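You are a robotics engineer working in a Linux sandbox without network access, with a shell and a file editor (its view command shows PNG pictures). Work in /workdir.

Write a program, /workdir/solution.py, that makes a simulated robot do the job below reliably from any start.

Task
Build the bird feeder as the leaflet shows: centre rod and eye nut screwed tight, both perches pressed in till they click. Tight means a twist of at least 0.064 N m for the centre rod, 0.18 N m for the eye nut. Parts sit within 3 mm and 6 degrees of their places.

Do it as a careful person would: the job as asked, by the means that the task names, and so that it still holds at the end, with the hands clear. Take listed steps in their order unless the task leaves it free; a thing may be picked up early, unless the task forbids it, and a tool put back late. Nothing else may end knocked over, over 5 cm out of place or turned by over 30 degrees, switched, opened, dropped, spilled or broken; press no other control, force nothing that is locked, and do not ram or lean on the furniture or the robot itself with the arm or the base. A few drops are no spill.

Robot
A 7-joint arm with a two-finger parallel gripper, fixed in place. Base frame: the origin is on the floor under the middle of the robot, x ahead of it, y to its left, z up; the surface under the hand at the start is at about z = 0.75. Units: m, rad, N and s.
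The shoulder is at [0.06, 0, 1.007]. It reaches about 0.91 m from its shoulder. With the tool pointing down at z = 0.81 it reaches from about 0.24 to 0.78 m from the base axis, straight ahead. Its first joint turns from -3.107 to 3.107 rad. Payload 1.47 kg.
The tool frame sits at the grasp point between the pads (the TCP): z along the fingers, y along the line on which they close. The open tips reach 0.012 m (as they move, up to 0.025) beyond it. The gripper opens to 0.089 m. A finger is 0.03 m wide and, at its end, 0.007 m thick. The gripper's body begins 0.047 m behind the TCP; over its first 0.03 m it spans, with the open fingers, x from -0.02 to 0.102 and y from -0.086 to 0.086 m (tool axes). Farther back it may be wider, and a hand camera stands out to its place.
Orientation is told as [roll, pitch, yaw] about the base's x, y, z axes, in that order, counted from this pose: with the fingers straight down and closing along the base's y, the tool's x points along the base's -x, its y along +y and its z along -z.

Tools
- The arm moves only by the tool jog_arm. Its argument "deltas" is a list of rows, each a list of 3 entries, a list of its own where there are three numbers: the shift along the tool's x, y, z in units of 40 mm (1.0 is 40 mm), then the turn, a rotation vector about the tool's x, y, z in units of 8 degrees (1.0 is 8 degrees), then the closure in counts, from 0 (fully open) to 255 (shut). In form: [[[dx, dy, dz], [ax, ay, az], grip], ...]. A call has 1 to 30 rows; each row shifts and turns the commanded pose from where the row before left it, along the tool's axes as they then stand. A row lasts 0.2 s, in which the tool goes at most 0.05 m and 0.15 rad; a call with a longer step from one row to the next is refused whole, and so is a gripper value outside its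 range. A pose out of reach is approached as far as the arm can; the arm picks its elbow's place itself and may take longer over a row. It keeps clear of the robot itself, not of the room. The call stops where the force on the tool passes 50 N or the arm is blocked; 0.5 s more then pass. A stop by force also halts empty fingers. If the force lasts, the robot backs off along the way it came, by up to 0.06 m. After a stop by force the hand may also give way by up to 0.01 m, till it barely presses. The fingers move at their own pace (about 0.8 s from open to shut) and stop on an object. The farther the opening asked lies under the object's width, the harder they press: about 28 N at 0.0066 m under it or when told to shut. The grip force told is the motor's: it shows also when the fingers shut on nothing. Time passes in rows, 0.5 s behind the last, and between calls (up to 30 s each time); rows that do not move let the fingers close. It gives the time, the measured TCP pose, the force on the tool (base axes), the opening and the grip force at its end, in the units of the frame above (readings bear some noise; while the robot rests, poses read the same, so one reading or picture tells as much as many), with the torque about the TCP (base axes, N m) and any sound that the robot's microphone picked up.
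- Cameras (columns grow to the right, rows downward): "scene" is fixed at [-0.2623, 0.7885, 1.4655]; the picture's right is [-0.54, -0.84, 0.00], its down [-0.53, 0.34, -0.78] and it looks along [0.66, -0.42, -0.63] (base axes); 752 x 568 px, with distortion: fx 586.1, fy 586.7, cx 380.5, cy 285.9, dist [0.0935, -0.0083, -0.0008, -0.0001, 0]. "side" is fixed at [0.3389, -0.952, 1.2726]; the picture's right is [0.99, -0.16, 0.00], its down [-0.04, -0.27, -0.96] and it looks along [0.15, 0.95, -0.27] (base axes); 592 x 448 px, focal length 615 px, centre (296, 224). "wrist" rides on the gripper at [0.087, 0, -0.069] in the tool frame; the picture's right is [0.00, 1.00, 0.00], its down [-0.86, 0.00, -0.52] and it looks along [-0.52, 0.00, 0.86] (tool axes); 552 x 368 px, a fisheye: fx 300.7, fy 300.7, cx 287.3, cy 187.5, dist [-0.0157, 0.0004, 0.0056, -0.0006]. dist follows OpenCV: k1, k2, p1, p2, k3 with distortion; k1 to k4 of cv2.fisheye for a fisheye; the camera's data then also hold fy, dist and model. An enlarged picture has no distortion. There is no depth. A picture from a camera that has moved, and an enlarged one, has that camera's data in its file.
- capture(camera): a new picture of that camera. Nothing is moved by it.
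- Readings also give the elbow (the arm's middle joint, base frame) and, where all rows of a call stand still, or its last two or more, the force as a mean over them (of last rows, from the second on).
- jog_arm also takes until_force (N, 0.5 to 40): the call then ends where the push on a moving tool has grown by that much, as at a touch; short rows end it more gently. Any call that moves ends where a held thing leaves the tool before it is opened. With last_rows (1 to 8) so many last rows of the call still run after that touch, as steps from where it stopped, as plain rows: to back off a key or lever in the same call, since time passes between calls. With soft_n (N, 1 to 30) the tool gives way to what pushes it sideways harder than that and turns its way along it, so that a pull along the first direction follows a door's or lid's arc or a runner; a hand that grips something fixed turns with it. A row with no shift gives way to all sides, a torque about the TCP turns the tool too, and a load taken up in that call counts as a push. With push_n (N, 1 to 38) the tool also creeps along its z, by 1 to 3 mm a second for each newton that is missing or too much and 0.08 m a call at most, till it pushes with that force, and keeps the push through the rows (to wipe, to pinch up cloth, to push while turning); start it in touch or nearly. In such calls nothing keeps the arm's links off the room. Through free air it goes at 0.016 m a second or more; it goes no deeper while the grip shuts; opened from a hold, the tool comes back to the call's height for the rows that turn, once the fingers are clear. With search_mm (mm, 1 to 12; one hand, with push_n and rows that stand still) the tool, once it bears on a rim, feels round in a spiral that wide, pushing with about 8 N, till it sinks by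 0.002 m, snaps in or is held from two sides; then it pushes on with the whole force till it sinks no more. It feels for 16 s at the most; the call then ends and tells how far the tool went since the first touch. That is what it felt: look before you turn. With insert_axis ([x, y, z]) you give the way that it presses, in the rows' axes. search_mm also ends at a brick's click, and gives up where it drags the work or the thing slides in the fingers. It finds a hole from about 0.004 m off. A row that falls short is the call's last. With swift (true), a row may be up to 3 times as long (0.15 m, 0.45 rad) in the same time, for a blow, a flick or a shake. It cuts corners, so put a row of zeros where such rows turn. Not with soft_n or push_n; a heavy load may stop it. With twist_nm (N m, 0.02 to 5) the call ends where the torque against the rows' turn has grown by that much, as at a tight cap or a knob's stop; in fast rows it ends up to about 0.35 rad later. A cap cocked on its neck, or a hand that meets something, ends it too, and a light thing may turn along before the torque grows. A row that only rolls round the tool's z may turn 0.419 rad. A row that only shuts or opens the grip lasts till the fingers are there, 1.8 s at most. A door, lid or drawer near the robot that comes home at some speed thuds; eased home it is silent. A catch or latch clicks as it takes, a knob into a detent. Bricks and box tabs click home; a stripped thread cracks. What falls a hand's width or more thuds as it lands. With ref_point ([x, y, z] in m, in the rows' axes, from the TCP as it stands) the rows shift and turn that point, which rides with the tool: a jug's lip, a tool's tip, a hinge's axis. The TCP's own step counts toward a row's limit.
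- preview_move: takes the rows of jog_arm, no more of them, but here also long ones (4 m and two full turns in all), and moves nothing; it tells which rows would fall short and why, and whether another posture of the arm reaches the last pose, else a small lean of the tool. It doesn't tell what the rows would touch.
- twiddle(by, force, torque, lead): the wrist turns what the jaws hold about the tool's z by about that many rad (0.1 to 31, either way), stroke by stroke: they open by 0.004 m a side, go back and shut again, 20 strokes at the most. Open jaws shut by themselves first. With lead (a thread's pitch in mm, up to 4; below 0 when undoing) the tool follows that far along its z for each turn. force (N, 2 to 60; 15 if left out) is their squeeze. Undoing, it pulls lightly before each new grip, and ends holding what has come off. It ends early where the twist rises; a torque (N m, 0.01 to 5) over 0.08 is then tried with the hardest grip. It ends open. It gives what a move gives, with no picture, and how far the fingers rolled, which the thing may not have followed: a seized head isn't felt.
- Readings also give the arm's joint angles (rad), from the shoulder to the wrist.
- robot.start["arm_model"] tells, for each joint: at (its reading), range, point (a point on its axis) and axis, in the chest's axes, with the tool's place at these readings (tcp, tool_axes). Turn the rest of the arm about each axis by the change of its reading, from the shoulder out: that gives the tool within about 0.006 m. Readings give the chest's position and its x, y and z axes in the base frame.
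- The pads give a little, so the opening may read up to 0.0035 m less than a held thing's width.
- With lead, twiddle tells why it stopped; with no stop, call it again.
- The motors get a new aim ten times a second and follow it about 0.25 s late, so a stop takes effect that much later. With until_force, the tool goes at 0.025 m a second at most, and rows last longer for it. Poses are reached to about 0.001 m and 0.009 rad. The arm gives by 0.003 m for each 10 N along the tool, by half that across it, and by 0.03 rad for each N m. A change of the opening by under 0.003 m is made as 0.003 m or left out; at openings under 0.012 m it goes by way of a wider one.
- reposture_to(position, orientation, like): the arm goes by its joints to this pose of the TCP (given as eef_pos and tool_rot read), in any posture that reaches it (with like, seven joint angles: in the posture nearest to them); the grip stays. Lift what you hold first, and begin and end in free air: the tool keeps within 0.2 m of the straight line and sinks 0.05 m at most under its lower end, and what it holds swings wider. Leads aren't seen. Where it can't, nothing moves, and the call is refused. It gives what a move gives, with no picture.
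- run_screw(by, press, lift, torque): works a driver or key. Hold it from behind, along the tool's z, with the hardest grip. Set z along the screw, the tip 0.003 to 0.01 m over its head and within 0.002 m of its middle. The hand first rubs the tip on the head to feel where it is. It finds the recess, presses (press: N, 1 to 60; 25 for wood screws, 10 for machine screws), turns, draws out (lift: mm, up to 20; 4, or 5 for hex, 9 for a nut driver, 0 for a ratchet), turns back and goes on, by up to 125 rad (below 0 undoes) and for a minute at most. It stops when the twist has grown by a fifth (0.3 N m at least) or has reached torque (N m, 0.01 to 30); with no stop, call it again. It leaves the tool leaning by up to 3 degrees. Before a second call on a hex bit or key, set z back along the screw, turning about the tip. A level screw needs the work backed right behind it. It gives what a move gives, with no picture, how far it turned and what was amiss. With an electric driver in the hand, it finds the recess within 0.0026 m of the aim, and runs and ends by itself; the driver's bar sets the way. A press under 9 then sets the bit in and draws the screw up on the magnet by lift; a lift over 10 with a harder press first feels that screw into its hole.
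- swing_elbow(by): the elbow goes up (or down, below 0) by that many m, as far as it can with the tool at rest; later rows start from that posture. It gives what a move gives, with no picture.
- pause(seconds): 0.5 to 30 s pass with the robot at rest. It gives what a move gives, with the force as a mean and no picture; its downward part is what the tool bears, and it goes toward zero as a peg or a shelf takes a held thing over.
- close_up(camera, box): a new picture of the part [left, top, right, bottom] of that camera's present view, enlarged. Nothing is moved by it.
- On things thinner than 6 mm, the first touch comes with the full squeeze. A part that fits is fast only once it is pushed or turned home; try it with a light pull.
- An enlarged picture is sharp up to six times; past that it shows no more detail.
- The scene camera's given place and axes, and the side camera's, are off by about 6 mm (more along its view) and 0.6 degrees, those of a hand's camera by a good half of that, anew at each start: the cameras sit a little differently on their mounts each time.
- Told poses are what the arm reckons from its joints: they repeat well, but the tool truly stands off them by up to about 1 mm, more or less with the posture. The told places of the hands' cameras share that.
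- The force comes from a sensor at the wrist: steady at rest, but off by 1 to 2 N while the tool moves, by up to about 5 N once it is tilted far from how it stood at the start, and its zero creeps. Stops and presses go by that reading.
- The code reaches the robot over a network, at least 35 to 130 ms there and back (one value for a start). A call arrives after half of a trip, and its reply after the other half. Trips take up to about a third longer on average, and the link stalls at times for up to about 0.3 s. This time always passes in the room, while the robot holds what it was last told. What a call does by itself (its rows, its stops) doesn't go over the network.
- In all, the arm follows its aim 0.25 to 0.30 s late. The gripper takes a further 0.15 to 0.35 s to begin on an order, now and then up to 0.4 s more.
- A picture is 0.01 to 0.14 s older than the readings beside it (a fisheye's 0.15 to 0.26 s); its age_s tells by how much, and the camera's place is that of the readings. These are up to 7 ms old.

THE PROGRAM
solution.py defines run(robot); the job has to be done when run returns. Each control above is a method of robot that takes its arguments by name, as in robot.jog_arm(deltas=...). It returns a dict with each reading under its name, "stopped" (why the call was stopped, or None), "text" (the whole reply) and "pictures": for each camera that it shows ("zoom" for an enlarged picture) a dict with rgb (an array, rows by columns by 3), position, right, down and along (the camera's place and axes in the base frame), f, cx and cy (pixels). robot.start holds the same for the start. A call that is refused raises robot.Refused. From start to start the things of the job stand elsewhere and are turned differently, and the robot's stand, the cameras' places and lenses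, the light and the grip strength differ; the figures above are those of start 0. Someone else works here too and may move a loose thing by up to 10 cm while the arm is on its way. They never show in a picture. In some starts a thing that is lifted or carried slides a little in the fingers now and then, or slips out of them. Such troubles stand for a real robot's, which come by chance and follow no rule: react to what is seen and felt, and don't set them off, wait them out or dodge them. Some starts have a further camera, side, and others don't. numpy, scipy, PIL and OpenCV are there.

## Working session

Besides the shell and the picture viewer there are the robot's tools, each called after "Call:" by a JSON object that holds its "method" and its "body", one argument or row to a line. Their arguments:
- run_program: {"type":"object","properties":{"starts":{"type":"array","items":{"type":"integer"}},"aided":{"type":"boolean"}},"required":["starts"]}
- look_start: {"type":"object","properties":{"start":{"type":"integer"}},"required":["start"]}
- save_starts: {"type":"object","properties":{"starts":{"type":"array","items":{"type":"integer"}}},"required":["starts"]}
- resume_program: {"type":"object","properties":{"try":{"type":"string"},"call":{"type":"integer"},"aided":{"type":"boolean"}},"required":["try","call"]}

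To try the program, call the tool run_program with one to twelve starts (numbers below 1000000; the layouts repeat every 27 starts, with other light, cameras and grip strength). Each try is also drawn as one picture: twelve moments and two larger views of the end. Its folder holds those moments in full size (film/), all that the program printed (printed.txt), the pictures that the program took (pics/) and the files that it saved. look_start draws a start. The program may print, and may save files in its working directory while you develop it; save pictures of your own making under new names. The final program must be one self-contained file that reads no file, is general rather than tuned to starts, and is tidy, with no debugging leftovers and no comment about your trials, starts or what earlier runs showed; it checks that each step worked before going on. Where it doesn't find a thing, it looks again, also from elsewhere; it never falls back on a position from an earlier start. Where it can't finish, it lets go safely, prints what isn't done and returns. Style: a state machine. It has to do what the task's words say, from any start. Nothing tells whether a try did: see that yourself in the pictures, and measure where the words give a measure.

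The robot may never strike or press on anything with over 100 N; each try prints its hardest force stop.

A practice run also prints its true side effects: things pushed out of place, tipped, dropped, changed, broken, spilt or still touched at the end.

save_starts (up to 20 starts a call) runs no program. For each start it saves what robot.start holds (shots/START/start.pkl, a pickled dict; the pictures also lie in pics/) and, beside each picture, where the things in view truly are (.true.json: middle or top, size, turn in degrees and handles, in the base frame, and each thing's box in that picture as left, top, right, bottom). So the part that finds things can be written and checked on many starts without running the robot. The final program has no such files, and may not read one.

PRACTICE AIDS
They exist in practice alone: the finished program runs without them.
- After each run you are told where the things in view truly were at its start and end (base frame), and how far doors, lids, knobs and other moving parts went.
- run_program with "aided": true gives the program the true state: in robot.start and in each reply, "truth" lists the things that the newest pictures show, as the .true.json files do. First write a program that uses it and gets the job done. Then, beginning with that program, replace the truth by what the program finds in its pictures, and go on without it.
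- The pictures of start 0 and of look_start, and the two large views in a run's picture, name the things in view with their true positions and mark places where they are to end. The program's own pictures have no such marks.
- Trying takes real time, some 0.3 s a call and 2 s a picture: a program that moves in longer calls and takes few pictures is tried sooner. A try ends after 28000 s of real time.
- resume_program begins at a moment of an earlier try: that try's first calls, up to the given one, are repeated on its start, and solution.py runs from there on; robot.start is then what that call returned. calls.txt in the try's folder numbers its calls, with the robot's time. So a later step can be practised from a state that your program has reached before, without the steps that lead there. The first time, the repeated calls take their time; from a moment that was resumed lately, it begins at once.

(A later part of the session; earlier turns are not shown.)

```bash
cd /workdir/dev; cat src/c_vision.py src/d_arm.py
```

```text
# ----------------------------------------------------------------------------------------------
# Fitting shapes to pictures
# ----------------------------------------------------------------------------------------------
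class View:
    """A picture without distortion, the pose of its camera, and the things that block its sight."""

    def __init__(self, picture, correction=np.eye(4), blockers=()):
        self.rgb, self.focal, self.centre = picture["rgb"], picture["f"], np.array([picture["cx"], picture["cy"]])
        if "dist" in picture:
            self.straighten(picture)
        self.told = frame(np.array(picture["position"]) * 1000, picture["down"], picture["along"])
        self.pose = self.told @ correction
        self.blockers = list(blockers)
        self.size = np.array(self.rgb.shape[1::-1])
        self.smooth = cv2.GaussianBlur(self.rgb.astype(np.float32), (0, 0), 0.8)
        self.tones = np.log(self.smooth + 25)

    def straighten(self, picture):
        fisheye = picture.get("model") == "fisheye"
        size = np.array(self.rgb.shape[1::-1])
        lens = np.array([[self.focal, 0, self.centre[0]], [0, picture["fy"], self.centre[1]], [0, 0, 1]])
        if fisheye:
            self.centre, rest = self.focal * np.tan(np.array([self.centre, size - self.centre]) / self.focal)
            size = (self.centre + rest).astype(int)
        flat = np.array([[self.focal, 0, self.centre[0]], [0, self.focal, self.centre[1]], [0, 0, 1]])
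        maps = (cv2.fisheye if fisheye else cv2).initUndistortRectifyMap(
            lens, np.array(picture["dist"], float), np.eye(3), flat, size.tolist(), cv2.CV_32FC1)
        self.rgb = cv2.remap(self.rgb, *maps, cv2.INTER_LINEAR, borderMode=cv2.BORDER_REPLICATE)

    @property
    def eye(self):
        return self.pose[:3, 3]

    def project(self, points):
        local = apply(inverse(self.pose), points)
        return local[..., :2] / np.maximum(local[..., 2:], 1.0) * self.focal + self.centre

    def shows(self, pixels, margin=0):
        return ((pixels >= margin) & (pixels <= self.size - 1 - margin)).all(-1)

    def colours(self, points):
        """The colours that the picture has at these points; nan where it does not show them."""
        pixels = self.project(points)
        columns, rows = np.moveaxis(np.clip(pixels.round(), 0, self.size - 1).astype(int), -1, 0)
        return np.where(self.shows(pixels)[..., None], self.smooth[rows, columns], np.nan)

    def rays(self, pixels):
        flat = (np.asarray(pixels, float) - self.centre) / self.focal
        return np.concatenate([flat, np.ones_like(flat[..., :1])], -1) @ self.pose[:3, :3].T

    def on_level(self, pixels, height):
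        """Where the rays through these pixels meet a level plane."""
        rays = self.rays(pixels)
        return self.eye + rays * ((height - self.eye[2]) / np.minimum(rays[..., 2:], -1e-3))

    def sees(self, points, others):
        return first_hit([*self.blockers, *others], self.eye, points, 0.3) == 1

    def silhouette(self, shape, pose):
        mask = np.zeros(self.rgb.shape[:2], np.uint8)
        place = inverse(self.pose) @ pose
        for solid in shape.solids:
            corners = apply(place, solid.corners)
            corners = corners[corners[:, 2] > 8]
            if len(corners) > 2:
                pixels = np.clip(corners[:, :2] / corners[:, 2:] * self.focal + self.centre, -8000, 8000)
                cv2.fillConvexPoly(mask, cv2.convexHull((4 * pixels).round().astype(np.int32)), 1, shift=2)
        return mask

    def tint(self, colour):
        """How much each pixel has of a colour, from 0 to 1."""
        red, green, blue = np.moveaxis(np.log(self.smooth + 6), -1, 0)
        warm, yellow = red - green, green - blue
        margins = {"wood": [warm + yellow - 0.55, 2 * (warm - 0.14), 0.6 * warm + 0.45 - yellow],
                   "gold": [yellow - 0.6 * warm - 0.45, warm + 0.12],
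                   "green": [yellow - warm - 0.55, -warm - 0.2],
                   "blue": [2 * (0.15 - yellow), -2 * warm],
                   "grey": [3 * (0.1 - np.abs(warm)), 3 * (0.12 - np.abs(yellow))]}[colour]
        return np.clip(0.5 + np.min(margins, axis=0) / 0.2, 0, 1)

    def reduced(self, focal):
        """The same view with no longer a focal length than this."""
        scale = min(1.0, focal / self.focal)
        rgb = cv2.resize(self.rgb, None, fx=scale, fy=scale, interpolation=cv2.INTER_AREA)
        cx, cy = (self.centre + 0.5) * scale - 0.5
        return View({"rgb": rgb, "f": self.focal * scale, "cx": cx, "cy": cy, "position": self.eye / 1000,
                     "down": self.pose[:3, 1], "along": self.pose[:3, 2]}, blockers=self.blockers)


Sighting = collections.namedtuple("Sighting", "pose share length")


def support(sighting):
    """By how much of its outline a sighting has found more edges than chance would give."""
    return (sighting.share - 0.35) * sighting.length


def nudged(pose, six, pivot):
    """A pose after a small motion that is told in the axes of a pivot, which rides with it."""
    return pose @ pivot @ motion(six) @ inverse(pivot)


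class Probes:
    """Short scans across the visible outlines of a shape, and the edges that they meet."""

    SPACING = 7.0
    FAINT = 0.018

    def __init__(self, shape, pose, view, others, span, pivot=np.eye(4)):
        self.span = span
        eye = apply(inverse(pose), view.eye)
        lines = shape.outline(eye)
        ends = view.project(apply(pose, lines))
        index, share = along_lines(np.linalg.norm(ends[:, 1] - ends[:, 0], axis=1) / self.SPACING)
        points = lines[index, 0] * (1 - share) + lines[index, 1] * share
        pixels = view.project(apply(pose, points))
        keep = view.shows(pixels, 3)
        if keep.any():
            keep[keep] = (shape.entry(eye, points[keep], -0.25) == 1) & view.sees(apply(pose, points[keep]), others)
        self.points, self.pixels, index = points[keep], pixels[keep], index[keep]
        along = ends[index, 1] - ends[index, 0]
        length = np.linalg.norm(along, axis=1, keepdims=True) + 1e-9
        self.worth = np.minimum(length[:, 0] / self.SPACING, 1.0)
        along /= length
        self.across = along[:, ::-1] * (1, -1)
        self.slopes = np.zeros((len(index), 6))
        for k, step in enumerate(np.diag([0.01] * 3 + [1e-4] * 3)):
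            moved = view.project(apply(nudged(pose, step, pivot), self.points))
            self.slopes[:, k] = ((moved - self.pixels) * self.across).sum(1) / step[k]
        self.strength = self.scan(view, along) if len(index) else np.zeros((0, 2 * span + 1))

    def scan(self, view, along):
        steps = np.arange(-self.span - 1, self.span + 2)[None, :, None]
        profile = 0
        for side in (-2.5, 0, 2.5):
            where = ((self.pixels + side * along)[:, None] + steps * self.across[:, None]).astype(np.float32)
            profile += cv2.remap(view.tones, where, None, cv2.INTER_LINEAR, borderMode=cv2.BORDER_REPLICATE) / 3
        change = (profile[:, 2:] - profile[:, :-2]) / 2
        grey = change.mean(2, keepdims=True)
        return np.sqrt(grey[..., 0] ** 2 + 4 * ((change - grey) ** 2).mean(2))

    def peaks(self):
        """For each scan, how much of an edge each pixel is, from 0 to 1."""
        strength = np.pad(self.strength, ((0, 0), (1, 1)), mode="edge")
        top = (self.strength > strength[:, :-2]) & (self.strength >= strength[:, 2:])
        return top * self.strength ** 2 / (self.strength ** 2 + self.FAINT ** 2) * self.worth[:, None]

    def nearest(self, width):
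        """The offset of the edge that each scan meets near its middle, and its weight."""
        peaks = self.peaks()
        steps = np.arange(-self.span, self.span + 1)
        best = np.clip((peaks * self.strength ** 0.5 * np.exp(-0.5 * (steps / width) ** 2)).argmax(1),
                       1, 2 * self.span - 1)
        rows = np.arange(len(best))
        low, mid, high = (self.strength[rows, best + k] for k in (-1, 0, 1))
        fine = np.clip(0.5 * (low - high) / np.minimum(low - 2 * mid + high, -1e-9), -0.5, 0.5)
        return steps[best] + fine, peaks[rows, best]


def search_edges(probes, spread, tries=2500):
    """The motion within the spread that puts the most scans on an edge."""
    span = probes[0].span
    peaks = np.concatenate([probe.peaks() for probe in probes])
    slopes = np.concatenate([probe.slopes for probe in probes])
    thin = len(peaks) // 500 + 1
    peaks, slopes = np.pad(peaks[::thin], ((0, 0), (1, 1))), slopes[::thin]
    rows = np.arange(len(peaks))
    chance = np.random.default_rng(0)
    moves, scale, blur = np.zeros((1, 6)), 0.5, max(span / 9, 1.2)
    while True:
        blurred = gaussian_filter1d(peaks, blur, axis=1, mode="constant") * blur * 2.5
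        blurred = np.tanh(1.3 * blurred)
        blurred[:, [0, -1]] = 0
        fresh = moves[chance.integers(len(moves), size=tries)] + chance.normal(size=(tries, 6)) * spread * scale
        moves = np.concatenate([moves, np.clip(fresh, -1.3 * spread, 1.3 * spread)])
        columns = np.clip(np.rint(moves @ slopes.T).astype(int) + span + 1, 0, 2 * span + 2)
        score = blurred[rows, columns].mean(1) - 0.008 * ((moves / (spread + 1e-9)) ** 2).sum(1)
        moves = moves[np.argsort(-score)[:20]]
        scale, blur, tries = scale * 0.4, max(blur * 0.6, 1.2), 800
        if scale < 0.02:
            return moves[0]


def fit(shape, pose, views, spread, others=(), pivot=np.eye(4), search=True):
    """Moves a shape, by about the spread (mm and degrees, about the pivot), till its outlines lie on edges.

    Returns the pose, the share of the visible outline that found an edge, and the length of that outline.
    """
    spread = np.concatenate([spread[:3], rad(spread[3:])])
    start = pose
    if not views:
        return Sighting(pose, 0.0, 0.0)
    if search:
        probes = [Probes(shape, pose, view, others, 2, pivot) for view in views]
        sway = np.concatenate([np.linalg.norm(probe.slopes * spread, axis=1) for probe in probes])
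        if len(sway) < 10:
            return Sighting(pose, 0.0, 0.0)
        span = int(np.clip(np.percentile(sway, 90) * 1.1, 5, 110))
        probes = [Probes(shape, pose, view, others, span, pivot) for view in views]
        pose = nudged(pose, search_edges(probes, spread), pivot)
    stiffness = 1 / (spread + 1e-6) ** 2
    for width in (3.0, 2.0, 1.5, 1.2, 1.2):
        probes = [Probes(shape, pose, view, others, 6, pivot) for view in views]
        if sum(len(probe.points) for probe in probes) < 10:
            return Sighting(pose, 0.0, 0.0)
        offsets, weights = np.concatenate([probe.nearest(width) for probe in probes], axis=1)
        slopes = np.concatenate([probe.slopes for probe in probes])
        step = settle(slopes, offsets, weights, 0.6 * width, stiffness, difference(start @ pivot, pose @ pivot))
        pose = nudged(pose, step, pivot)
    found = weights * np.exp(-0.5 * ((offsets - slopes @ step) / 1.5) ** 2)
    length = sum(probe.worth.sum() for probe in probes)
    return Sighting(pose, found.sum() / length, length)


def settle(slopes, offsets, weights, width, stiffness, strayed):
    """The step that best explains the offsets, heedless of outliers and drawn back to where it began."""
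    step = np.zeros(len(stiffness))
    for _ in range(4):
        trust = weights / (1 + ((offsets - slopes @ step) / width) ** 2) ** 2
        step = np.linalg.solve(slopes.T * trust @ slopes + np.diag(stiffness),
                               slopes.T * trust @ offsets - stiffness * strayed)
    return step


# ----------------------------------------------------------------------------------------------
# The arm
# ----------------------------------------------------------------------------------------------
class Setback(Exception):
    """A step did not go as planned."""


class Lost(Setback):
    """A part is not where it was thought to be."""


class Refusal(Setback):
    """The robot has refused a call, and nothing has moved."""


class Kinematics:
    """The arm's joint model, for telling which poses it reaches and how the wrist has to turn."""

    def __init__(self, start):
        model = start["arm_model"]
        chest = shift(np.array(start["chest position"]) * 1000)
        chest[:3, :3] = np.array(start["chest axes"]).T
        self.zero = np.array(model["at"])
        self.low, self.high = np.array(model["range"]).T
        self.points = apply(chest, np.array(model["point"]) * 1000)
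        self.axes = np.array([unit(chest[:3, :3] @ axis) for axis in model["axis"]])
        self.tool = chest @ frame(np.array(model["tcp"]) * 1000, *model["tool_axes"][1:])

    def forward(self, joints):
        """The tool's pose, and how it moves with each joint."""
        pose = np.eye(4)
        points, axes = np.empty((2, 7, 3))
        for k in range(7):
            points[k], axes[k] = apply(pose, self.points[k]), pose[:3, :3] @ self.axes[k]
            step = turn(self.axes[k] * (joints[k] - self.zero[k]))
            step[:3, 3] = self.points[k] - step[:3, :3] @ self.points[k]
            pose = pose @ step
        pose = pose @ self.tool
        return pose, np.vstack([np.cross(axes, pose[:3, 3] - points).T / 300, axes.T])

    def solve(self, pose, seed=None):
        """Joint angles with the elbow up that reach the pose with room to spare, or None."""
        if seed is None:
            bearing = heading(pose[:3, 3] - 250 * pose[:3, 2] - self.points[0])
            seed = np.array([bearing, 0.4, 0, 1.5, 0, 1.1, 0])
            seed[6] = rotation_vector(inverse(self.forward(seed)[0]) @ pose)[2]
        joints = np.array(seed, float)
        moving = [0, 1, 3, 4, 5, 6]
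        for _ in range(30):
            now, slopes = self.forward(joints)
            error = np.concatenate([(pose - now)[:3, 3] / 300, cv2.Rodrigues(pose[:3, :3] @ now[:3, :3].T)[0][:, 0]])
            if np.linalg.norm(error) < 1e-3:
                joints[6] = (joints[6] + np.pi) % (2 * np.pi) - np.pi
                roomy = (joints > self.low + 0.1).all() and (joints < self.high - 0.1).all()
                return joints if roomy and joints[3] > 0.6 and abs(joints[4]) < 2.0 else None
            slopes = slopes[:, moving]
            step = np.linalg.solve(slopes.T @ slopes + 1e-3 * np.eye(6), slopes.T @ error)
            joints[moving] += step * min(1.0, 0.5 / np.abs(step).max())
        return None


class Arm:
    """Moves the tool to poses and keeps the newest readings."""

    ROW_SHIFT, ROW_TURN, ROWS = 40.0, rad(8), 30

    def __init__(self, robot):
        self.robot = robot
        self.reply = robot.start
        self.kinematics = Kinematics(robot.start)
        self.aim = self.pose
        self.closure = 0
        self.still = True
        self.snapped = False

    @property
    def pose(self):
        pose = shift(np.array(self.reply["eef_pos"]) * 1000)
        pose[:3, :3] = Rotation.from_euler("xyz", self.reply["tool_rot"]).as_matrix()
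        return pose @ DOWN

    @property
    def gap(self):
        return self.reply["finger_gap"] * 1000

    @property
    def force(self):
        return np.array(self.reply.get("mean force", self.reply["wrist_force"]))

    @property
    def twist(self):
        return np.array(self.reply["moment"]) @ self.pose[:3, 2]

    @property
    def joints(self):
        return np.array(self.reply["joint angles"])

    def body(self):
        """The upper arm, the forearm and the hand, as shapes with their poses."""
        shoulder, elbow = self.kinematics.points[0], np.array(self.reply["elbow"]) * 1000
        links = Shape().cylinder(shoulder, elbow, 65).cylinder(elbow, apply(self.pose, -290 * Z), 70)
        return [(links, np.eye(4)), (hand_shape(round(self.gap)), self.pose)]

    def call(self, control, **arguments):
        try:
            self.reply = getattr(self.robot, control)(**arguments)
        except self.robot.Refused as refusal:
            raise Refusal(f"{control} was refused: {refusal}") from refusal
        heard = " ".join(line for line in self.reply["text"].splitlines() if line.startswith("heard"))
        self.snapped |= "snap" in heard or "click" in heard
        if heard: trace(heard)
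        if "left the tool" in (self.reply["stopped"] or ""):
            self.aim, self.still = self.pose, False
            raise Lost("it slipped out of the fingers")
        return self.reply["stopped"]

    def follow(self, waypoints, step=35.0, swing=0.13, **options):
        """Goes straight from waypoint to waypoint. Returns why it stopped early, or None."""
        path = steps([self.aim, *waypoints], step, swing)
        for first in range(0, len(path) - 1, self.ROWS):
            piece = path[first:first + self.ROWS + 1]
            moves = [difference(a, b) for a, b in itertools.pairwise(piece)]
            rows = [[(move[:3] / self.ROW_SHIFT).tolist(), (move[3:] / self.ROW_TURN).tolist(), self.closure]
                    for move in moves]
            stopped = self.call("jog_arm", deltas=rows, **options)
            self.aim = piece[-1]
            self.still = apart(piece[-2], piece[-1])[0] + 100 * apart(piece[-2], piece[-1])[1] < 0.1
            if stopped:
                self.aim = self.nearest_on(piece)
                return stopped
        return None

    def nearest_on(self, path):
        """Where on a path that was cut short the commanded pose has stayed."""
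        pose = self.pose
        poses = [between(a, b, share) for a, b in itertools.pairwise(path) for share in np.linspace(0, 1, 21)]
        nearest = min(poses, key=lambda other: np.dot(apart(pose, other), (1, 100)))
        return nearest if np.dot(apart(pose, nearest), (1, 100)) < 4 else pose

    def move(self, *waypoints, step=35.0, **options):
        """Goes through free air."""
        stopped = self.follow(waypoints, step, **options)
        if stopped:
            raise Setback(f"the arm was stopped: {stopped}")
        distance, angle = apart(self.pose, self.aim)
        if distance > 1.5 or angle > 0.014:
            self.aim = self.pose
            if self.follow(waypoints[-1:], step, **options) or apart(self.pose, waypoints[-1])[0] > 4:
                self.aim = self.pose
                raise Setback("the arm does not reach its aim")

    def over(self, pose, height, way=raised):
        """The pose so high over this one, or as high as the arm reaches."""
        while height > 0 and self.kinematics.solve(way(pose, height)) is None:
            height -= 5 if height < 40 else 15
        return way(pose, max(height, 0))

    def rise(self, height, way=raised):
        self.move(self.over(self.aim, height, way), step=6)

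    def rest(self, rows=2, **options):
        return self.follow([self.aim] * rows, **options)

    def calm(self):
        """Lets the arm come to rest, for a picture or a reading."""
        if not self.still:
            self.rest(2)

    def trim(self):
        """Takes the measured pose as the commanded one; only in free air."""
        self.calm()
        self.aim = self.pose

    def feel_for_hole(self, reach):
        """Presses down and feels round in a spiral till what is held sinks in."""
        self.call("jog_arm", deltas=[[[0, 0, 0], [0, 0, 0], self.closure]] * 3, push_n=10, search_mm=reach,
                  insert_axis=(-self.pose[2, :3]).tolist())
        self.aim = self.pose

    def closure_for(self, gap):
        """Sets the opening that the next rows ask for."""
        self.closure = int(np.clip(round(255 * (1 - gap / WIDE_OPEN)), 0, 255))

    def set_gap(self, gap):
        self.closure_for(gap)
        self.rest(1)

    def untwist(self):
        """Brings an elbow that has drifted aside back over the arm, with the tool staying where it is."""
        pose = self.aim
        while abs(self.joints[2]) > 0.4:
            twist = self.joints[2]
            seed = self.joints - np.clip(twist, -0.5, 0.5) * np.array([-1, 0, 1, 0, 0, 0, 0])
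            joints = self.kinematics.solve(pose, seed)
            if joints is None or abs(joints - self.joints).max() > 1.2:
                return
            try:
                stopped = self.call("reposture_to", position=(pose[:3, 3] / 1000).tolist(), like=joints.tolist(),
                                    orientation=Rotation.from_matrix((pose @ DOWN)[:3, :3]).as_euler("xyz").tolist())
            except Refusal:
                return
            self.aim, self.still = self.pose, False
            if stopped:
                raise Setback(f"the arm was stopped: {stopped}")
            if abs(self.joints[2]) > abs(twist) - 0.1:
                return

    def route(self, start, goal):
        """A straight way on which the tool turns as the joints allow."""
        first, last = self.kinematics.solve(start), self.kinematics.solve(goal)
        if last is None:
            raise Setback("a pose is out of reach")
        first = self.joints if first is None else first
        first[6] += 2 * np.pi * round((self.joints[6] - first[6]) / (2 * np.pi)) * (start is self.aim)
        count = int(max(apart(start, goal)[0] / 35, np.abs(last - first)[4:].max() / 0.12)) + 1
        way = []
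        for share in np.arange(1, count) / count:
            pose = self.kinematics.forward(first + share * (last - first))[0]
            pose[:3, 3] = start[:3, 3] + share * (goal - start)[:3, 3]
            way.append(pose)
        return way + [goal]
```

```bash
cd /workdir/dev; cat src/e_find.py src/f_world.py
```

```text
# ----------------------------------------------------------------------------------------------
# Finding things
# ----------------------------------------------------------------------------------------------
def find_floor(views, height):
    """The pose of the board, from the wooden rectangle of the feeder floor, or None."""
    cell = 4.0
    xs, ys = np.meshgrid(np.arange(-100, 1000, cell), np.arange(-900, 900, cell))
    grid = np.stack([xs, ys, np.full_like(xs, height + FLOOR_TOP)], -1)
    offsets = np.stack(np.meshgrid(*[np.arange(-48, 49) * cell] * 2), -1)
    best = Sighting(None, 0.7, 0)
    for view in views:
        wood = cv2.remap(view.tint("wood"), view.project(grid).astype(np.float32), None, cv2.INTER_LINEAR)
        peaks = []
        for yaw in rad(np.arange(0, 180, 5)):
            outside = (np.abs(offsets @ turn(Z * yaw)[:2, :2]) - (120, 95)).max(-1)
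            stencil = (outside < 0) - 0.7 * ((outside > 5) & (outside < 35))
            match = cv2.filter2D(wood, -1, stencil.astype(np.float32))
            row, column = np.unravel_index(match.argmax(), match.shape)
            peaks.append((match.max(), yaw, xs[row, column], ys[row, column]))
        _, yaw, x, y = max(peaks)
        seen = fit(FLOOR, shift(x, y, height) @ turn(Z * yaw), [view], (12, 12, 5, 0.3, 0.3, 4))
        if seen.share > best.share and view.shows(view.project(apply(seen.pose, FLOOR.corners))).mean() > 0.6:
            best = seen
    return best.pose


def find_leaflet(views, board, others):
    """The pose of the leaflet in the board's frame, from its white border, or None."""
    left, right, _, top_left = np.array(LEAFLET.lines)[:, 0]
    along, up, shares = unit(right - left), unit(top_left - left), np.linspace(0.03, 0.97, 12)[:, None]
    border = np.concatenate([left + shares * (right - left), left + shares * (top_left - left),
                             right + shares * (top_left - left)])
    inward = np.repeat([up, along, -along], len(shares), axis=0)
    x, y, yaw = np.mgrid[-280:281:10, 150:421:6, -30:31:3].reshape(3, -1, 1)
    cos, sin = np.cos(rad(yaw)), np.sin(rad(yaw))

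    def whiteness(view, points):
        points = np.stack([x + cos * points[:, 0] - sin * points[:, 1], y + sin * points[:, 0] + cos * points[:, 1],
                           0 * x + points[:, 2] + TABLE_TOP], -1)
        return np.log(view.colours(apply(board, points)).min(-1) + 20)

    contrast = sum(np.nan_to_num(np.clip(whiteness(view, border + 7 * inward) - whiteness(view, border - 7 * inward),
                                         -0.7, 0.7)).mean(1) for view in views)
    best = contrast.argmax()
    guess = board @ shift(x[best, 0], y[best, 0], TABLE_TOP) @ turn(Z * rad(yaw[best, 0]))
    seen = fit(LEAFLET, guess, views, (12, 12, 2, 1, 0.3, 3), others)
    return inverse(board) @ seen.pose if contrast[best] > 0.12 * len(views) and seen.share > 0.3 else None


@functools.cache
class Sketch:
    """Points on the outlines and the faces of a shape, counted from its middle, as seen from many directions."""

    def __init__(self, shape):
        index = np.arange(200) + 0.5
        self.directions = pointing(2.39996 * index, np.arccos(1 - index / 100)).T
        sides = [self.side(shape, direction) for direction in self.directions]
        self.points, self.runs, self.lengths = (np.array(column, np.float32) for column in zip(*sides))
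        self.edges = self.runs.shape[1]

    @staticmethod
    def side(shape, direction):
        """Points on the visible outlines and faces, the directions of those outlines, and their length."""
        eye = shape.centre + 400 * direction
        lines = shape.outline(eye)
        runs = lines[:, 1] - lines[:, 0]
        index, share = along_lines(np.linalg.norm(runs, axis=1) / 1.5)
        points = lines[index, 0] + share * runs[index]
        lengths = (np.linalg.norm(np.cross(runs, direction), axis=1) / np.bincount(index))[index]
        lengths *= shape.entry(eye, points, -0.25) == 1
        edges = spread_evenly(lengths, 64)
        behind = np.mgrid[-1.3:1.3:70j, -1.3:1.3:70j, -1:0].reshape(3, -1).T * shape.radius
        behind = apply(frame(shape.centre, Y + 0.1 * X, direction), behind)
        shares = shape.entry(eye, behind)
        spots = spread_evenly(shares < 1, 32)
        spots = eye + shares[spots, None] * (behind[spots] - eye)
        return np.concatenate([points[edges], spots]) - shape.centre, runs[index[edges]], lengths.sum()

    def facing(self, turns, towards):
        """For each turn of the shape, the index of the side that faces that way."""
        return ((towards[..., None, :] @ turns)[:, 0] @ self.directions.T).argmax(1)


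class Evidence:
    """What a picture shows that no known thing accounts for: edges, sorted by their direction, and a colour."""

    TURNS = 8
    BLURS = (3.5, 1.8, 0.9)

    def __init__(self, view, kind, things, bench):
        distance = np.linalg.norm(view.on_level(view.size / 2, bench.level) - view.eye)
        self.view = view = view.reduced(1.8 * distance)
        self.scale = view.focal / distance
        self.pixels = np.dstack(np.meshgrid(*map(np.arange, view.size))).astype(np.float32)
        far = view.eye + 2000 * view.rays(self.pixels[1::3, 1::3])
        depth = 2000 * first_hit([*things, *view.blockers], view.eye, far.reshape(-1, 3)).reshape(far.shape[:2])
        self.depth = cv2.resize(depth.astype(np.float32), view.size.tolist(), interpolation=cv2.INTER_NEAREST)
        blocked = self.covered(view.blockers + [thing for thing in things if thing[0] is LEAFLET])
        blocked |= ~bench.holds(view.on_level(self.pixels, bench.level))

        alike = self.covered([thing for thing in things if thing[0] in bench.coloured(kind.colour)])
        if kind.colour in ("blue", "grey"):
            alike |= ~self.covered(things)
        tint = cv2.morphologyEx(view.tint(kind.colour), cv2.MORPH_CLOSE, np.ones((3, 3), np.uint8))
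        weight = {"grey": 0.1, "blue": 0.3}.get(kind.colour, 0.6)
        self.colour = weight * np.where(blocked | alike & (tint > 0.5), 0, 2 * tint - 1)

        edges, self.along = self.sharp_edges()
        self.fresh = np.zeros_like(edges)
        self.edges = np.zeros((len(self.BLURS), self.TURNS, *edges.shape), np.float32)
        for k, known in enumerate(self.known_edges(things) | blocked):
            fresh = edges * np.maximum(np.cos(2 * self.along - 2 * np.pi * k / self.TURNS), 0) ** 3 * ~known
            self.fresh += fresh
            clutter = 0.12 + np.minimum(cv2.blur(fresh, (61, 61)) * 4 * self.scale, 0.3)
            for level, blur in enumerate(np.multiply(self.BLURS, self.scale)):
                near = np.tanh(4 * blur * cv2.GaussianBlur(fresh, (0, 0), blur)) - clutter
                self.edges[level, k] = np.where(known, np.maximum(near, 0), near)

    def covered(self, things):
        masks = [self.view.silhouette(shape, pose) for shape, pose in things] + [np.zeros(self.depth.shape, np.uint8)]
        return cv2.dilate(np.max(masks, axis=0), np.ones((5, 5), np.uint8)) > 0

    def sharp_edges(self):
        """How much each pixel is the crest of a sharp edge, from 0 to 1, and the direction of that edge."""
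        tones = 2 * self.view.tones - self.view.tones.mean(2, keepdims=True)
        slopes, broad = (np.gradient(image, axis=1) + 1j * np.gradient(image, axis=0)
                         for image in (tones, cv2.GaussianBlur(tones, (0, 0), 2.5)))
        tensor = (slopes ** 2).mean(2)
        strength, across = np.sqrt(np.abs(tensor)), np.angle(tensor) / 2
        step = np.dstack([np.cos(across), np.sin(across)])
        beside = np.maximum(*(cv2.remap(strength, self.pixels + side * step, None, cv2.INTER_LINEAR) for side in SIDES))
        sharp = np.maximum(((slopes - broad) * slopes.conj()).real.mean(2) / (strength + 1e-6), 0)
        faint = max(0.025, 3.5 * np.median(sharp))
        return (strength >= beside) * sharp ** 4 / (sharp ** 4 + faint ** 4), across + np.pi / 2

    def known_edges(self, things):
        """For each direction, where the picture is bound to have edges."""
        view, masks = self.view, np.zeros((self.TURNS, *self.depth.shape), np.uint8)
        for shape, pose in things:
            lines = apply(pose, shape.outline(apply(inverse(pose), view.eye)))
            runs = lines[:, 1] - lines[:, 0]
            index, share = along_lines(np.linalg.norm(runs, axis=1) / 1.5)
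            rows, columns, seen = self.find(apply(inverse(view.pose), lines[index, 0] + share * runs[index]))
            directions = self.direction(np.diff(view.project(lines), axis=1)[index[seen], 0])
            for near in range(-2, 3):
                masks[(directions + near) % self.TURNS, rows[seen], columns[seen]] = 1
        width = 2 * round(2 * self.scale) + 1
        return np.array([cv2.dilate(mask, np.ones((width, width), np.uint8)) for mask in masks], bool)

    def direction(self, runs):
        return np.rint(np.arctan2(runs[..., 1], runs[..., 0]) * (self.TURNS / np.pi)).astype(int) % self.TURNS

    def find(self, points):
        """The rows and columns of points in the camera's frame, and whether they are in sight."""
        view = self.view
        pixels = (points[..., :2] * (view.focal / np.maximum(points[..., 2:], 1)) + view.centre + 0.5).astype(int)
        columns, rows = (np.clip(pixels[..., k], 0, view.size[k] - 1) for k in (0, 1))
        shown = (columns == pixels[..., 0]) & (rows == pixels[..., 1])
        return rows, columns, shown & (points[..., 2] < self.depth[rows, columns] + 4)

    def merit(self, sketch, turns, centres, level):
        """For each pose, the length of its outline times how well the edges and the colour bear it out."""
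        view, edges = self.view, slice(sketch.edges)
        sides = sketch.facing(turns, view.eye - centres)
        into_view = (turns.transpose(0, 2, 1) @ view.pose[:3, :3]).astype(np.float32)
        points = sketch.points[sides] @ into_view + apply(inverse(view.pose), centres).astype(np.float32)[:, None]
        runs = sketch.runs[sides] @ into_view
        directions = self.direction(runs[..., :2] * points[:, edges, 2:] - points[:, edges, :2] * runs[..., 2:])
        rows, columns, seen = self.find(points)
        outline = self.edges[level][directions, rows[:, edges], columns[:, edges]] * seen[:, edges]
        faces = (self.colour[rows, columns] * seen)[:, sketch.edges:]
        return (outline.mean(1) + faces.mean(1)) * sketch.lengths[sides]


class Hunt:
    """Looks in pictures for a part that may lie in any way, by breeding poses that account for the evidence."""

    def __init__(self, part, views, bench):
        self.kind, self.shape, self.views, self.bench = part.kind, part.shape, views, bench
        self.sketch, self.others = Sketch(part.shape), bench.things(part)
        self.relief = Relief(bench.board, self.others)
        self.evidence = [Evidence(view, part.kind, self.others, bench) for view in views]

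    def floating(self, turns, centres):
        """How high each pose hovers over the things under it."""
        under = self.sketch.points[self.sketch.facing(turns, -Z)] @ turns.transpose(0, 2, 1) + centres[:, None]
        heights = self.relief.heights(under)
        overhead = heights > under[..., 2].max(1, keepdims=True) + 10
        return (under[..., 2] - np.where(overhead, self.bench.level, heights)).min(1)

    def merit(self, turns, centres, level):
        merit = sum(evidence.merit(self.sketch, turns, centres, level) for evidence in self.evidence)
        return merit * (1 - 0.02 * np.minimum(np.abs(self.floating(turns, centres)), 20))

    def seeds(self, evidence, near, count):
        """Poses, at rest or propped up, that each lay one point of the outline along a fresh edge."""
        view, sketch = evidence.view, self.sketch
        fresh = evidence.fresh > 0.5
        pixels, along = evidence.pixels[fresh], evidence.along[fresh]
        odds = np.exp(4 * cv2.dilate(evidence.colour, np.ones((5, 5), np.uint8))[fresh])
        if near is not None:
            distances = np.linalg.norm(view.on_level(pixels, near[2]) - near, axis=1)
            odds /= 1 + (distances / (self.shape.radius + 40)) ** 4
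        chosen = spread_evenly(odds, count)
        pixels, along = pixels[chosen], along[chosen]
        rays = view.rays(pixels)
        normals = np.cross(rays, view.rays(pixels + np.column_stack([np.cos(along), np.sin(along)])))

        tilts = CHANCE.choice([0, 0, 0.2, 0.45, 2], (count, 1)) * (1, 1, 0)
        rests = CHANCE.choice([rest[:3, :3] for rest in self.kind.rests], count)
        turns = random_turns(np.tile(9 * Z, (count, 1))) @ random_turns(tilts) @ rests
        picked = sketch.facing(turns, -rays), CHANCE.integers(sketch.edges, size=count)
        runs = turned(turns, sketch.runs[picked])
        level = np.linalg.norm(normals[:, :2], axis=1) * np.linalg.norm(runs[:, :2], axis=1) + 1e-12
        swings = np.arccos(np.clip(-normals[:, 2] * runs[:, 2] / level, -1, 1)) * CHANCE.choice(SIDES, count)
        turns = Rotation.from_rotvec(np.outer(heading(normals.T) - heading(runs.T) + swings, Z)).as_matrix() @ turns
        centres = view.on_level(pixels, self.bench.level + 20) - turned(turns, sketch.points[picked])
        for _ in range(2):
            centres -= rays * (self.floating(turns, centres) / np.minimum(rays[:, 2], -0.2))[:, None]
        return turns, centres

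    def varied(self, turns, centres, size):
        """Poses a little off these: turned about a point of the shape, shifted, or moved along a line of sight."""
        count = len(turns)
        sizes = size * np.exp(0.7 * CHANCE.normal(size=(count, 1)))
        tilted, shifted, sighted = CHANCE.random((3, count, 1)) < 0.6
        pivots = turned(turns, CHANCE.choice(self.sketch.points.reshape(-1, 3), count))
        swings = random_turns(sizes / self.shape.radius * (Z + tilted * (1.5, 1.5, 0)))
        sights = centres - CHANCE.choice([view.eye for view in self.views], count)
        sights *= CHANCE.normal(size=(count, 1)) / np.linalg.norm(sights, axis=1, keepdims=True)
        shifts = 0.6 * shifted * CHANCE.normal(size=(count, 3)) + 1.5 * sighted * sights
        return swings @ turns, centres + pivots - turned(swings, pivots) + sizes * shifts

    def unalike(self, turns, centres, merit, count, distance):
        """The indices of the best poses, of which few lie within this distance of one another."""
        order = np.argsort(-merit)
        places = np.column_stack([centres, (turns * np.ptp(self.shape.bounds, axis=0) / 2).reshape(-1, 9)])[order]
        crowded = np.triu(cdist(places, places) < distance, 1).sum(0) > 1
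        return order[~crowded][:count]

    def breed(self, near, guesses):
        """The best poses that are left when many have been varied again and again, and the worse ones dropped."""
        seeds = [(np.array([pose[:3, :3]]), apply(pose, [self.shape.centre])) for pose in guesses]
        for evidence in self.evidence:
            if (evidence.fresh > 0.5).any():
                turns, centres = self.seeds(evidence, near, 20000)
                best = np.argsort(-evidence.merit(self.sketch, turns, centres, 0))[:900 // len(self.views)]
                seeds.append((turns[best], centres[best]))
        if not seeds:
            return []
        turns, centres = (np.concatenate(column) for column in zip(*seeds))
        for keep, level, size in ((600, 0, 4), (300, 0, 4), (150, 1, 3), (60, 1, 2), (24, 2, 1.2)):
            merit = self.merit(turns, centres, level)
            best = self.unalike(turns, centres, merit, keep, 2.5 * size)
            turns, centres, merit = turns[best], centres[best], merit[best]
            for _ in range(5):
                brood = 3000 // len(merit)
                young = self.varied(np.repeat(turns, brood, 0), np.repeat(centres, brood, 0), size)
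                rated = self.merit(*young, level)
                best = rated.reshape(-1, brood).argmax(1) + brood * np.arange(len(merit))
                better = rated[best] > merit
                turns[better], centres[better], merit[better] = (values[best[better]] for values in (*young, rated))
        return [frame(centres[k] - turns[k] @ self.shape.centre, *turns[k].T[1:]) for k in np.argsort(-merit)]

    def fitted(self, pose, spread):
        centre = apply(pose, self.shape.centre)
        views = [view for view in self.views if view.shows(view.project(centre))]
        seen = fit(self.shape, pose, views, spread, self.others, inverse(pose) @ shift(centre))
        merit = self.merit(np.array([seen.pose[:3, :3]]), apply(seen.pose, [self.shape.centre]), 1)[0]
        return Find(seen.pose, merit * seen.share, merit / max(len(views), 1) / self.sketch.lengths.mean(), seen.share)

    def finds(self, near=None, guesses=()):
        """The likeliest poses of the part, the best first; one that is at rest is preferred a little."""
        poses = []
        for pose in self.breed(near, guesses):
            if len(poses) < 4 and all(np.dot(self.kind.error(pose, other), (1, 30)) > 8 for other in poses):
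                poses.append(pose)
        finds = [self.fitted(self.kind.squared(pose), (1, 1, 1.5, 2, 2, 2)) for pose in [*poses, *guesses]]
        flat = [self.fitted(self.bench.laid_flat(self.kind, find.pose), (1.5, 1.5, 0.3, 0.2, 0.2, 3)) for find in finds]
        finds += [find._replace(merit=1.1 * find.merit) for find in flat]
        return sorted(finds, key=lambda find: -find.merit)


Find = collections.namedtuple("Find", "pose merit fullness share")


def read_mark(mark, pose, views, others):
    """The pose, turned about if the dark hollows of the mark are on the other side; None if no view tells."""
    sides = [(unit(view.eye - apply(side, mark.hollow.mean(0))) @ side[:3, :3] @ mark.facing, side, view)
             for side in (pose, pose @ mark.about) for view in views]
    for facing, side, view in sorted(sides, key=lambda item: -item[0]):
        samples = [apply(side, points) for points in (mark.hollow, mark.rim)]
        hollow, rim = (view.colours(points[view.sees(points, others) & view.shows(view.project(points))])[:, :2].sum(1)
                       for points in samples)
        if facing > 0.55 and min(len(hollow), len(rim)) >= 12:
            darker = np.log((np.percentile(rim, 60) + 20) / (np.percentile(hollow, 25) + 20))
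            trace("mark", facing, darker)
            return side if darker > 0.45 else side @ mark.about
    return None


# ----------------------------------------------------------------------------------------------
# The bench, and ways across it
# ----------------------------------------------------------------------------------------------
class Relief:
    """A map of how high things stand, which errs on the low side near their edges."""

    CELL, REACH = 3, np.array([600, 360])

    def __init__(self, board, things):
        self.board = board
        cells = np.stack(np.meshgrid(*[np.arange(-reach, reach, self.CELL) for reach in self.REACH], TABLE_TOP), -1)
        shares = first_hit(things, apply(board, 1e5 * Z), apply(board, cells.reshape(-1, 3))).reshape(cells.shape[:2])
        self.map = cv2.erode(board[2, 3] + TABLE_TOP + (1 - shares) * 1e5, np.ones((3, 3), np.uint8))

    def heights(self, points):
        local = apply(inverse(self.board), points)[..., :2]
        cells = (np.clip(local + self.REACH, 0, 2 * self.REACH - self.CELL) / self.CELL + 0.5).astype(int)
        return self.map[cells[..., 1], cells[..., 0]]


class Bench:
    """What is known of the things before the robot."""

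    HEIGHT = 762.0

    def __init__(self):
        self.board = None
        self.leaflet = None
        self.parts = kit()

    def pose(self, part):
        return self.board @ part.pose

    def note(self, part, pose):
        part.pose = inverse(self.board) @ pose

    def things(self, *skipped):
        """Shapes with their poses in the base frame."""
        if self.board is None:
            return []
        things = [(shape, self.board) for shape in (BOARD, FLOOR, FITTINGS) if shape not in skipped]
        things += [(part.shape, self.pose(part)) for part in self.parts
                   if part.pose is not None and part not in skipped]
        return things + ([] if self.leaflet is None else [(LEAFLET, self.board @ self.leaflet)])

    @property
    def level(self):
        return self.HEIGHT if self.board is None else self.board[2, 3]

    def holds(self, points):
        """Whether points lie on the board or so near it that a part may be there."""
        local = apply(inverse(self.board), points)
        return (np.abs(local[..., 0]) < 560) & (np.abs(local[..., 1] - 70) < 270)

    def coloured(self, colour):
        """The shapes that have a colour."""
        shapes = [part.shape for part in self.parts if part.kind.colour == colour]
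        return shapes + {"wood": [FLOOR], "grey": [FITTINGS], "blue": [FITTINGS]}.get(colour, [])

    def ground(self, point):
        """The height of the surface under a point."""
        x, y, _ = apply(inverse(self.board), point)
        top = FLOOR_TOP if abs(x) < 120 and abs(y) < 95 else 0 if abs(x) < 410 and abs(y + 5) < 165 else TABLE_TOP
        return self.level + top

    def laid_flat(self, kind, pose):
        """A part's pose on the surface under it, in the resting pose that is nearest."""
        up = max(((pose @ twin)[:3, :3] @ rest[2, :3] for twin in kind.twins for rest in kind.rests), key=Z.dot)
        centre = apply(pose, kind.shape.centre)
        pose = about(centre, unit(np.cross(up, Z)) * angle_between(up, Z)) @ pose
        return raised(pose, self.ground(centre) - apply(pose, kind.shape.corners)[:, 2].min())

    def room(self, shape, pose, things, limit, table=True):
        """How far a shape stays from the things and the table, counted up to the limit."""
        if table:
            limit = min(limit, apply(pose, shape.corners)[:, 2].min() - self.level - TABLE_TOP)
        back = inverse(pose)
        for other, place in things:
            if limit <= 0:
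                break
            limit = shape.room(other, back @ place, limit)
        return limit


class Pilot:
    """Takes the hand, and what it holds, across the bench."""

    CLEARANCES = (65.0, 100.0, 175.0, 235.0)

    def __init__(self, arm, bench):
        self.arm, self.bench = arm, bench
        self.load, self.held = None, None

    def bodies(self):
        """The shapes that ride with the tool, with their poses in its frame."""
        bodies = [(hand_shape(round(self.arm.gap)), np.eye(4))]
        return bodies + ([] if self.load is None else [(self.load.shape, self.held)])

    def room(self, tool, limit=15.0):
        things = self.bench.things(self.load)
        for shape, pose in self.bodies():
            limit = self.bench.room(shape, tool @ pose, things, limit)
        return limit

    def is_free(self, way):
        """Whether a way keeps its distance from all things, but for straight above its ends."""
        poses = steps(way, 12.0, 0.12)
        gone = np.cumsum([0] + [np.linalg.norm((b - a)[:2, 3]) + 100 * apart(a, b)[1]
                                for a, b in itertools.pairwise(poses)])
        first, last = (min(self.room(pose), 4) - 1.5 for pose in (poses[0], poses[-1]))
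        needs = np.minimum(12.0, np.minimum(first + 0.2 * gone, last + 0.2 * (gone[-1] - gone)))
        return all(self.room(pose, need + 0.1) >= need for pose, need in zip(poses, needs) if need > 0)

    def overhead(self, pose, clearance):
        """A pose above this one with all that the arm carries so high over the board, if the arm reaches it."""
        lowest = min(apply(pose @ place, shape.corners)[:, 2].min() for shape, place in self.bodies())
        return self.arm.over(pose, self.bench.level + clearance - lowest)

    def ways(self, start, goal):
        distance, angle = apart(start, goal)
        if np.linalg.norm((goal - start)[:2, 3]) < 50 and angle < 0.5:
            yield [goal]
        across = self.arm.route(start, goal)
        for clearance in self.CLEARANCES[self.load is None:]:
            yield [self.overhead(pose, clearance) for pose in [start, *across]] + [goal]
        middle = shift(np.append(400 * unit((start + goal)[:2, 3]), self.bench.level + 300))
        for turned in (start, goal):
            middle[:3, :3] = turned[:3, :3]
            if self.arm.kinematics.solve(middle) is not None:
                across = self.arm.route(start, middle) + self.arm.route(middle, goal)
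                yield [self.overhead(pose, self.CLEARANCES[2]) for pose in [start, *across]] + [goal]

    def can_stand(self, tool, room):
        return self.arm.kinematics.solve(tool) is not None and self.room(tool, room) >= room

    def travel(self, goal):
        start = self.arm.aim
        for way in self.ways(start, goal):
            if self.is_free([start, *way]):
                if len(way) > 1 and self.room(way[-2], 20) >= 20:
                    self.arm.move(*way[:-1])
                    self.arm.untwist()
                    way = way[-1:]
                return self.arm.move(*way)
        raise Setback("there is no free way")
```

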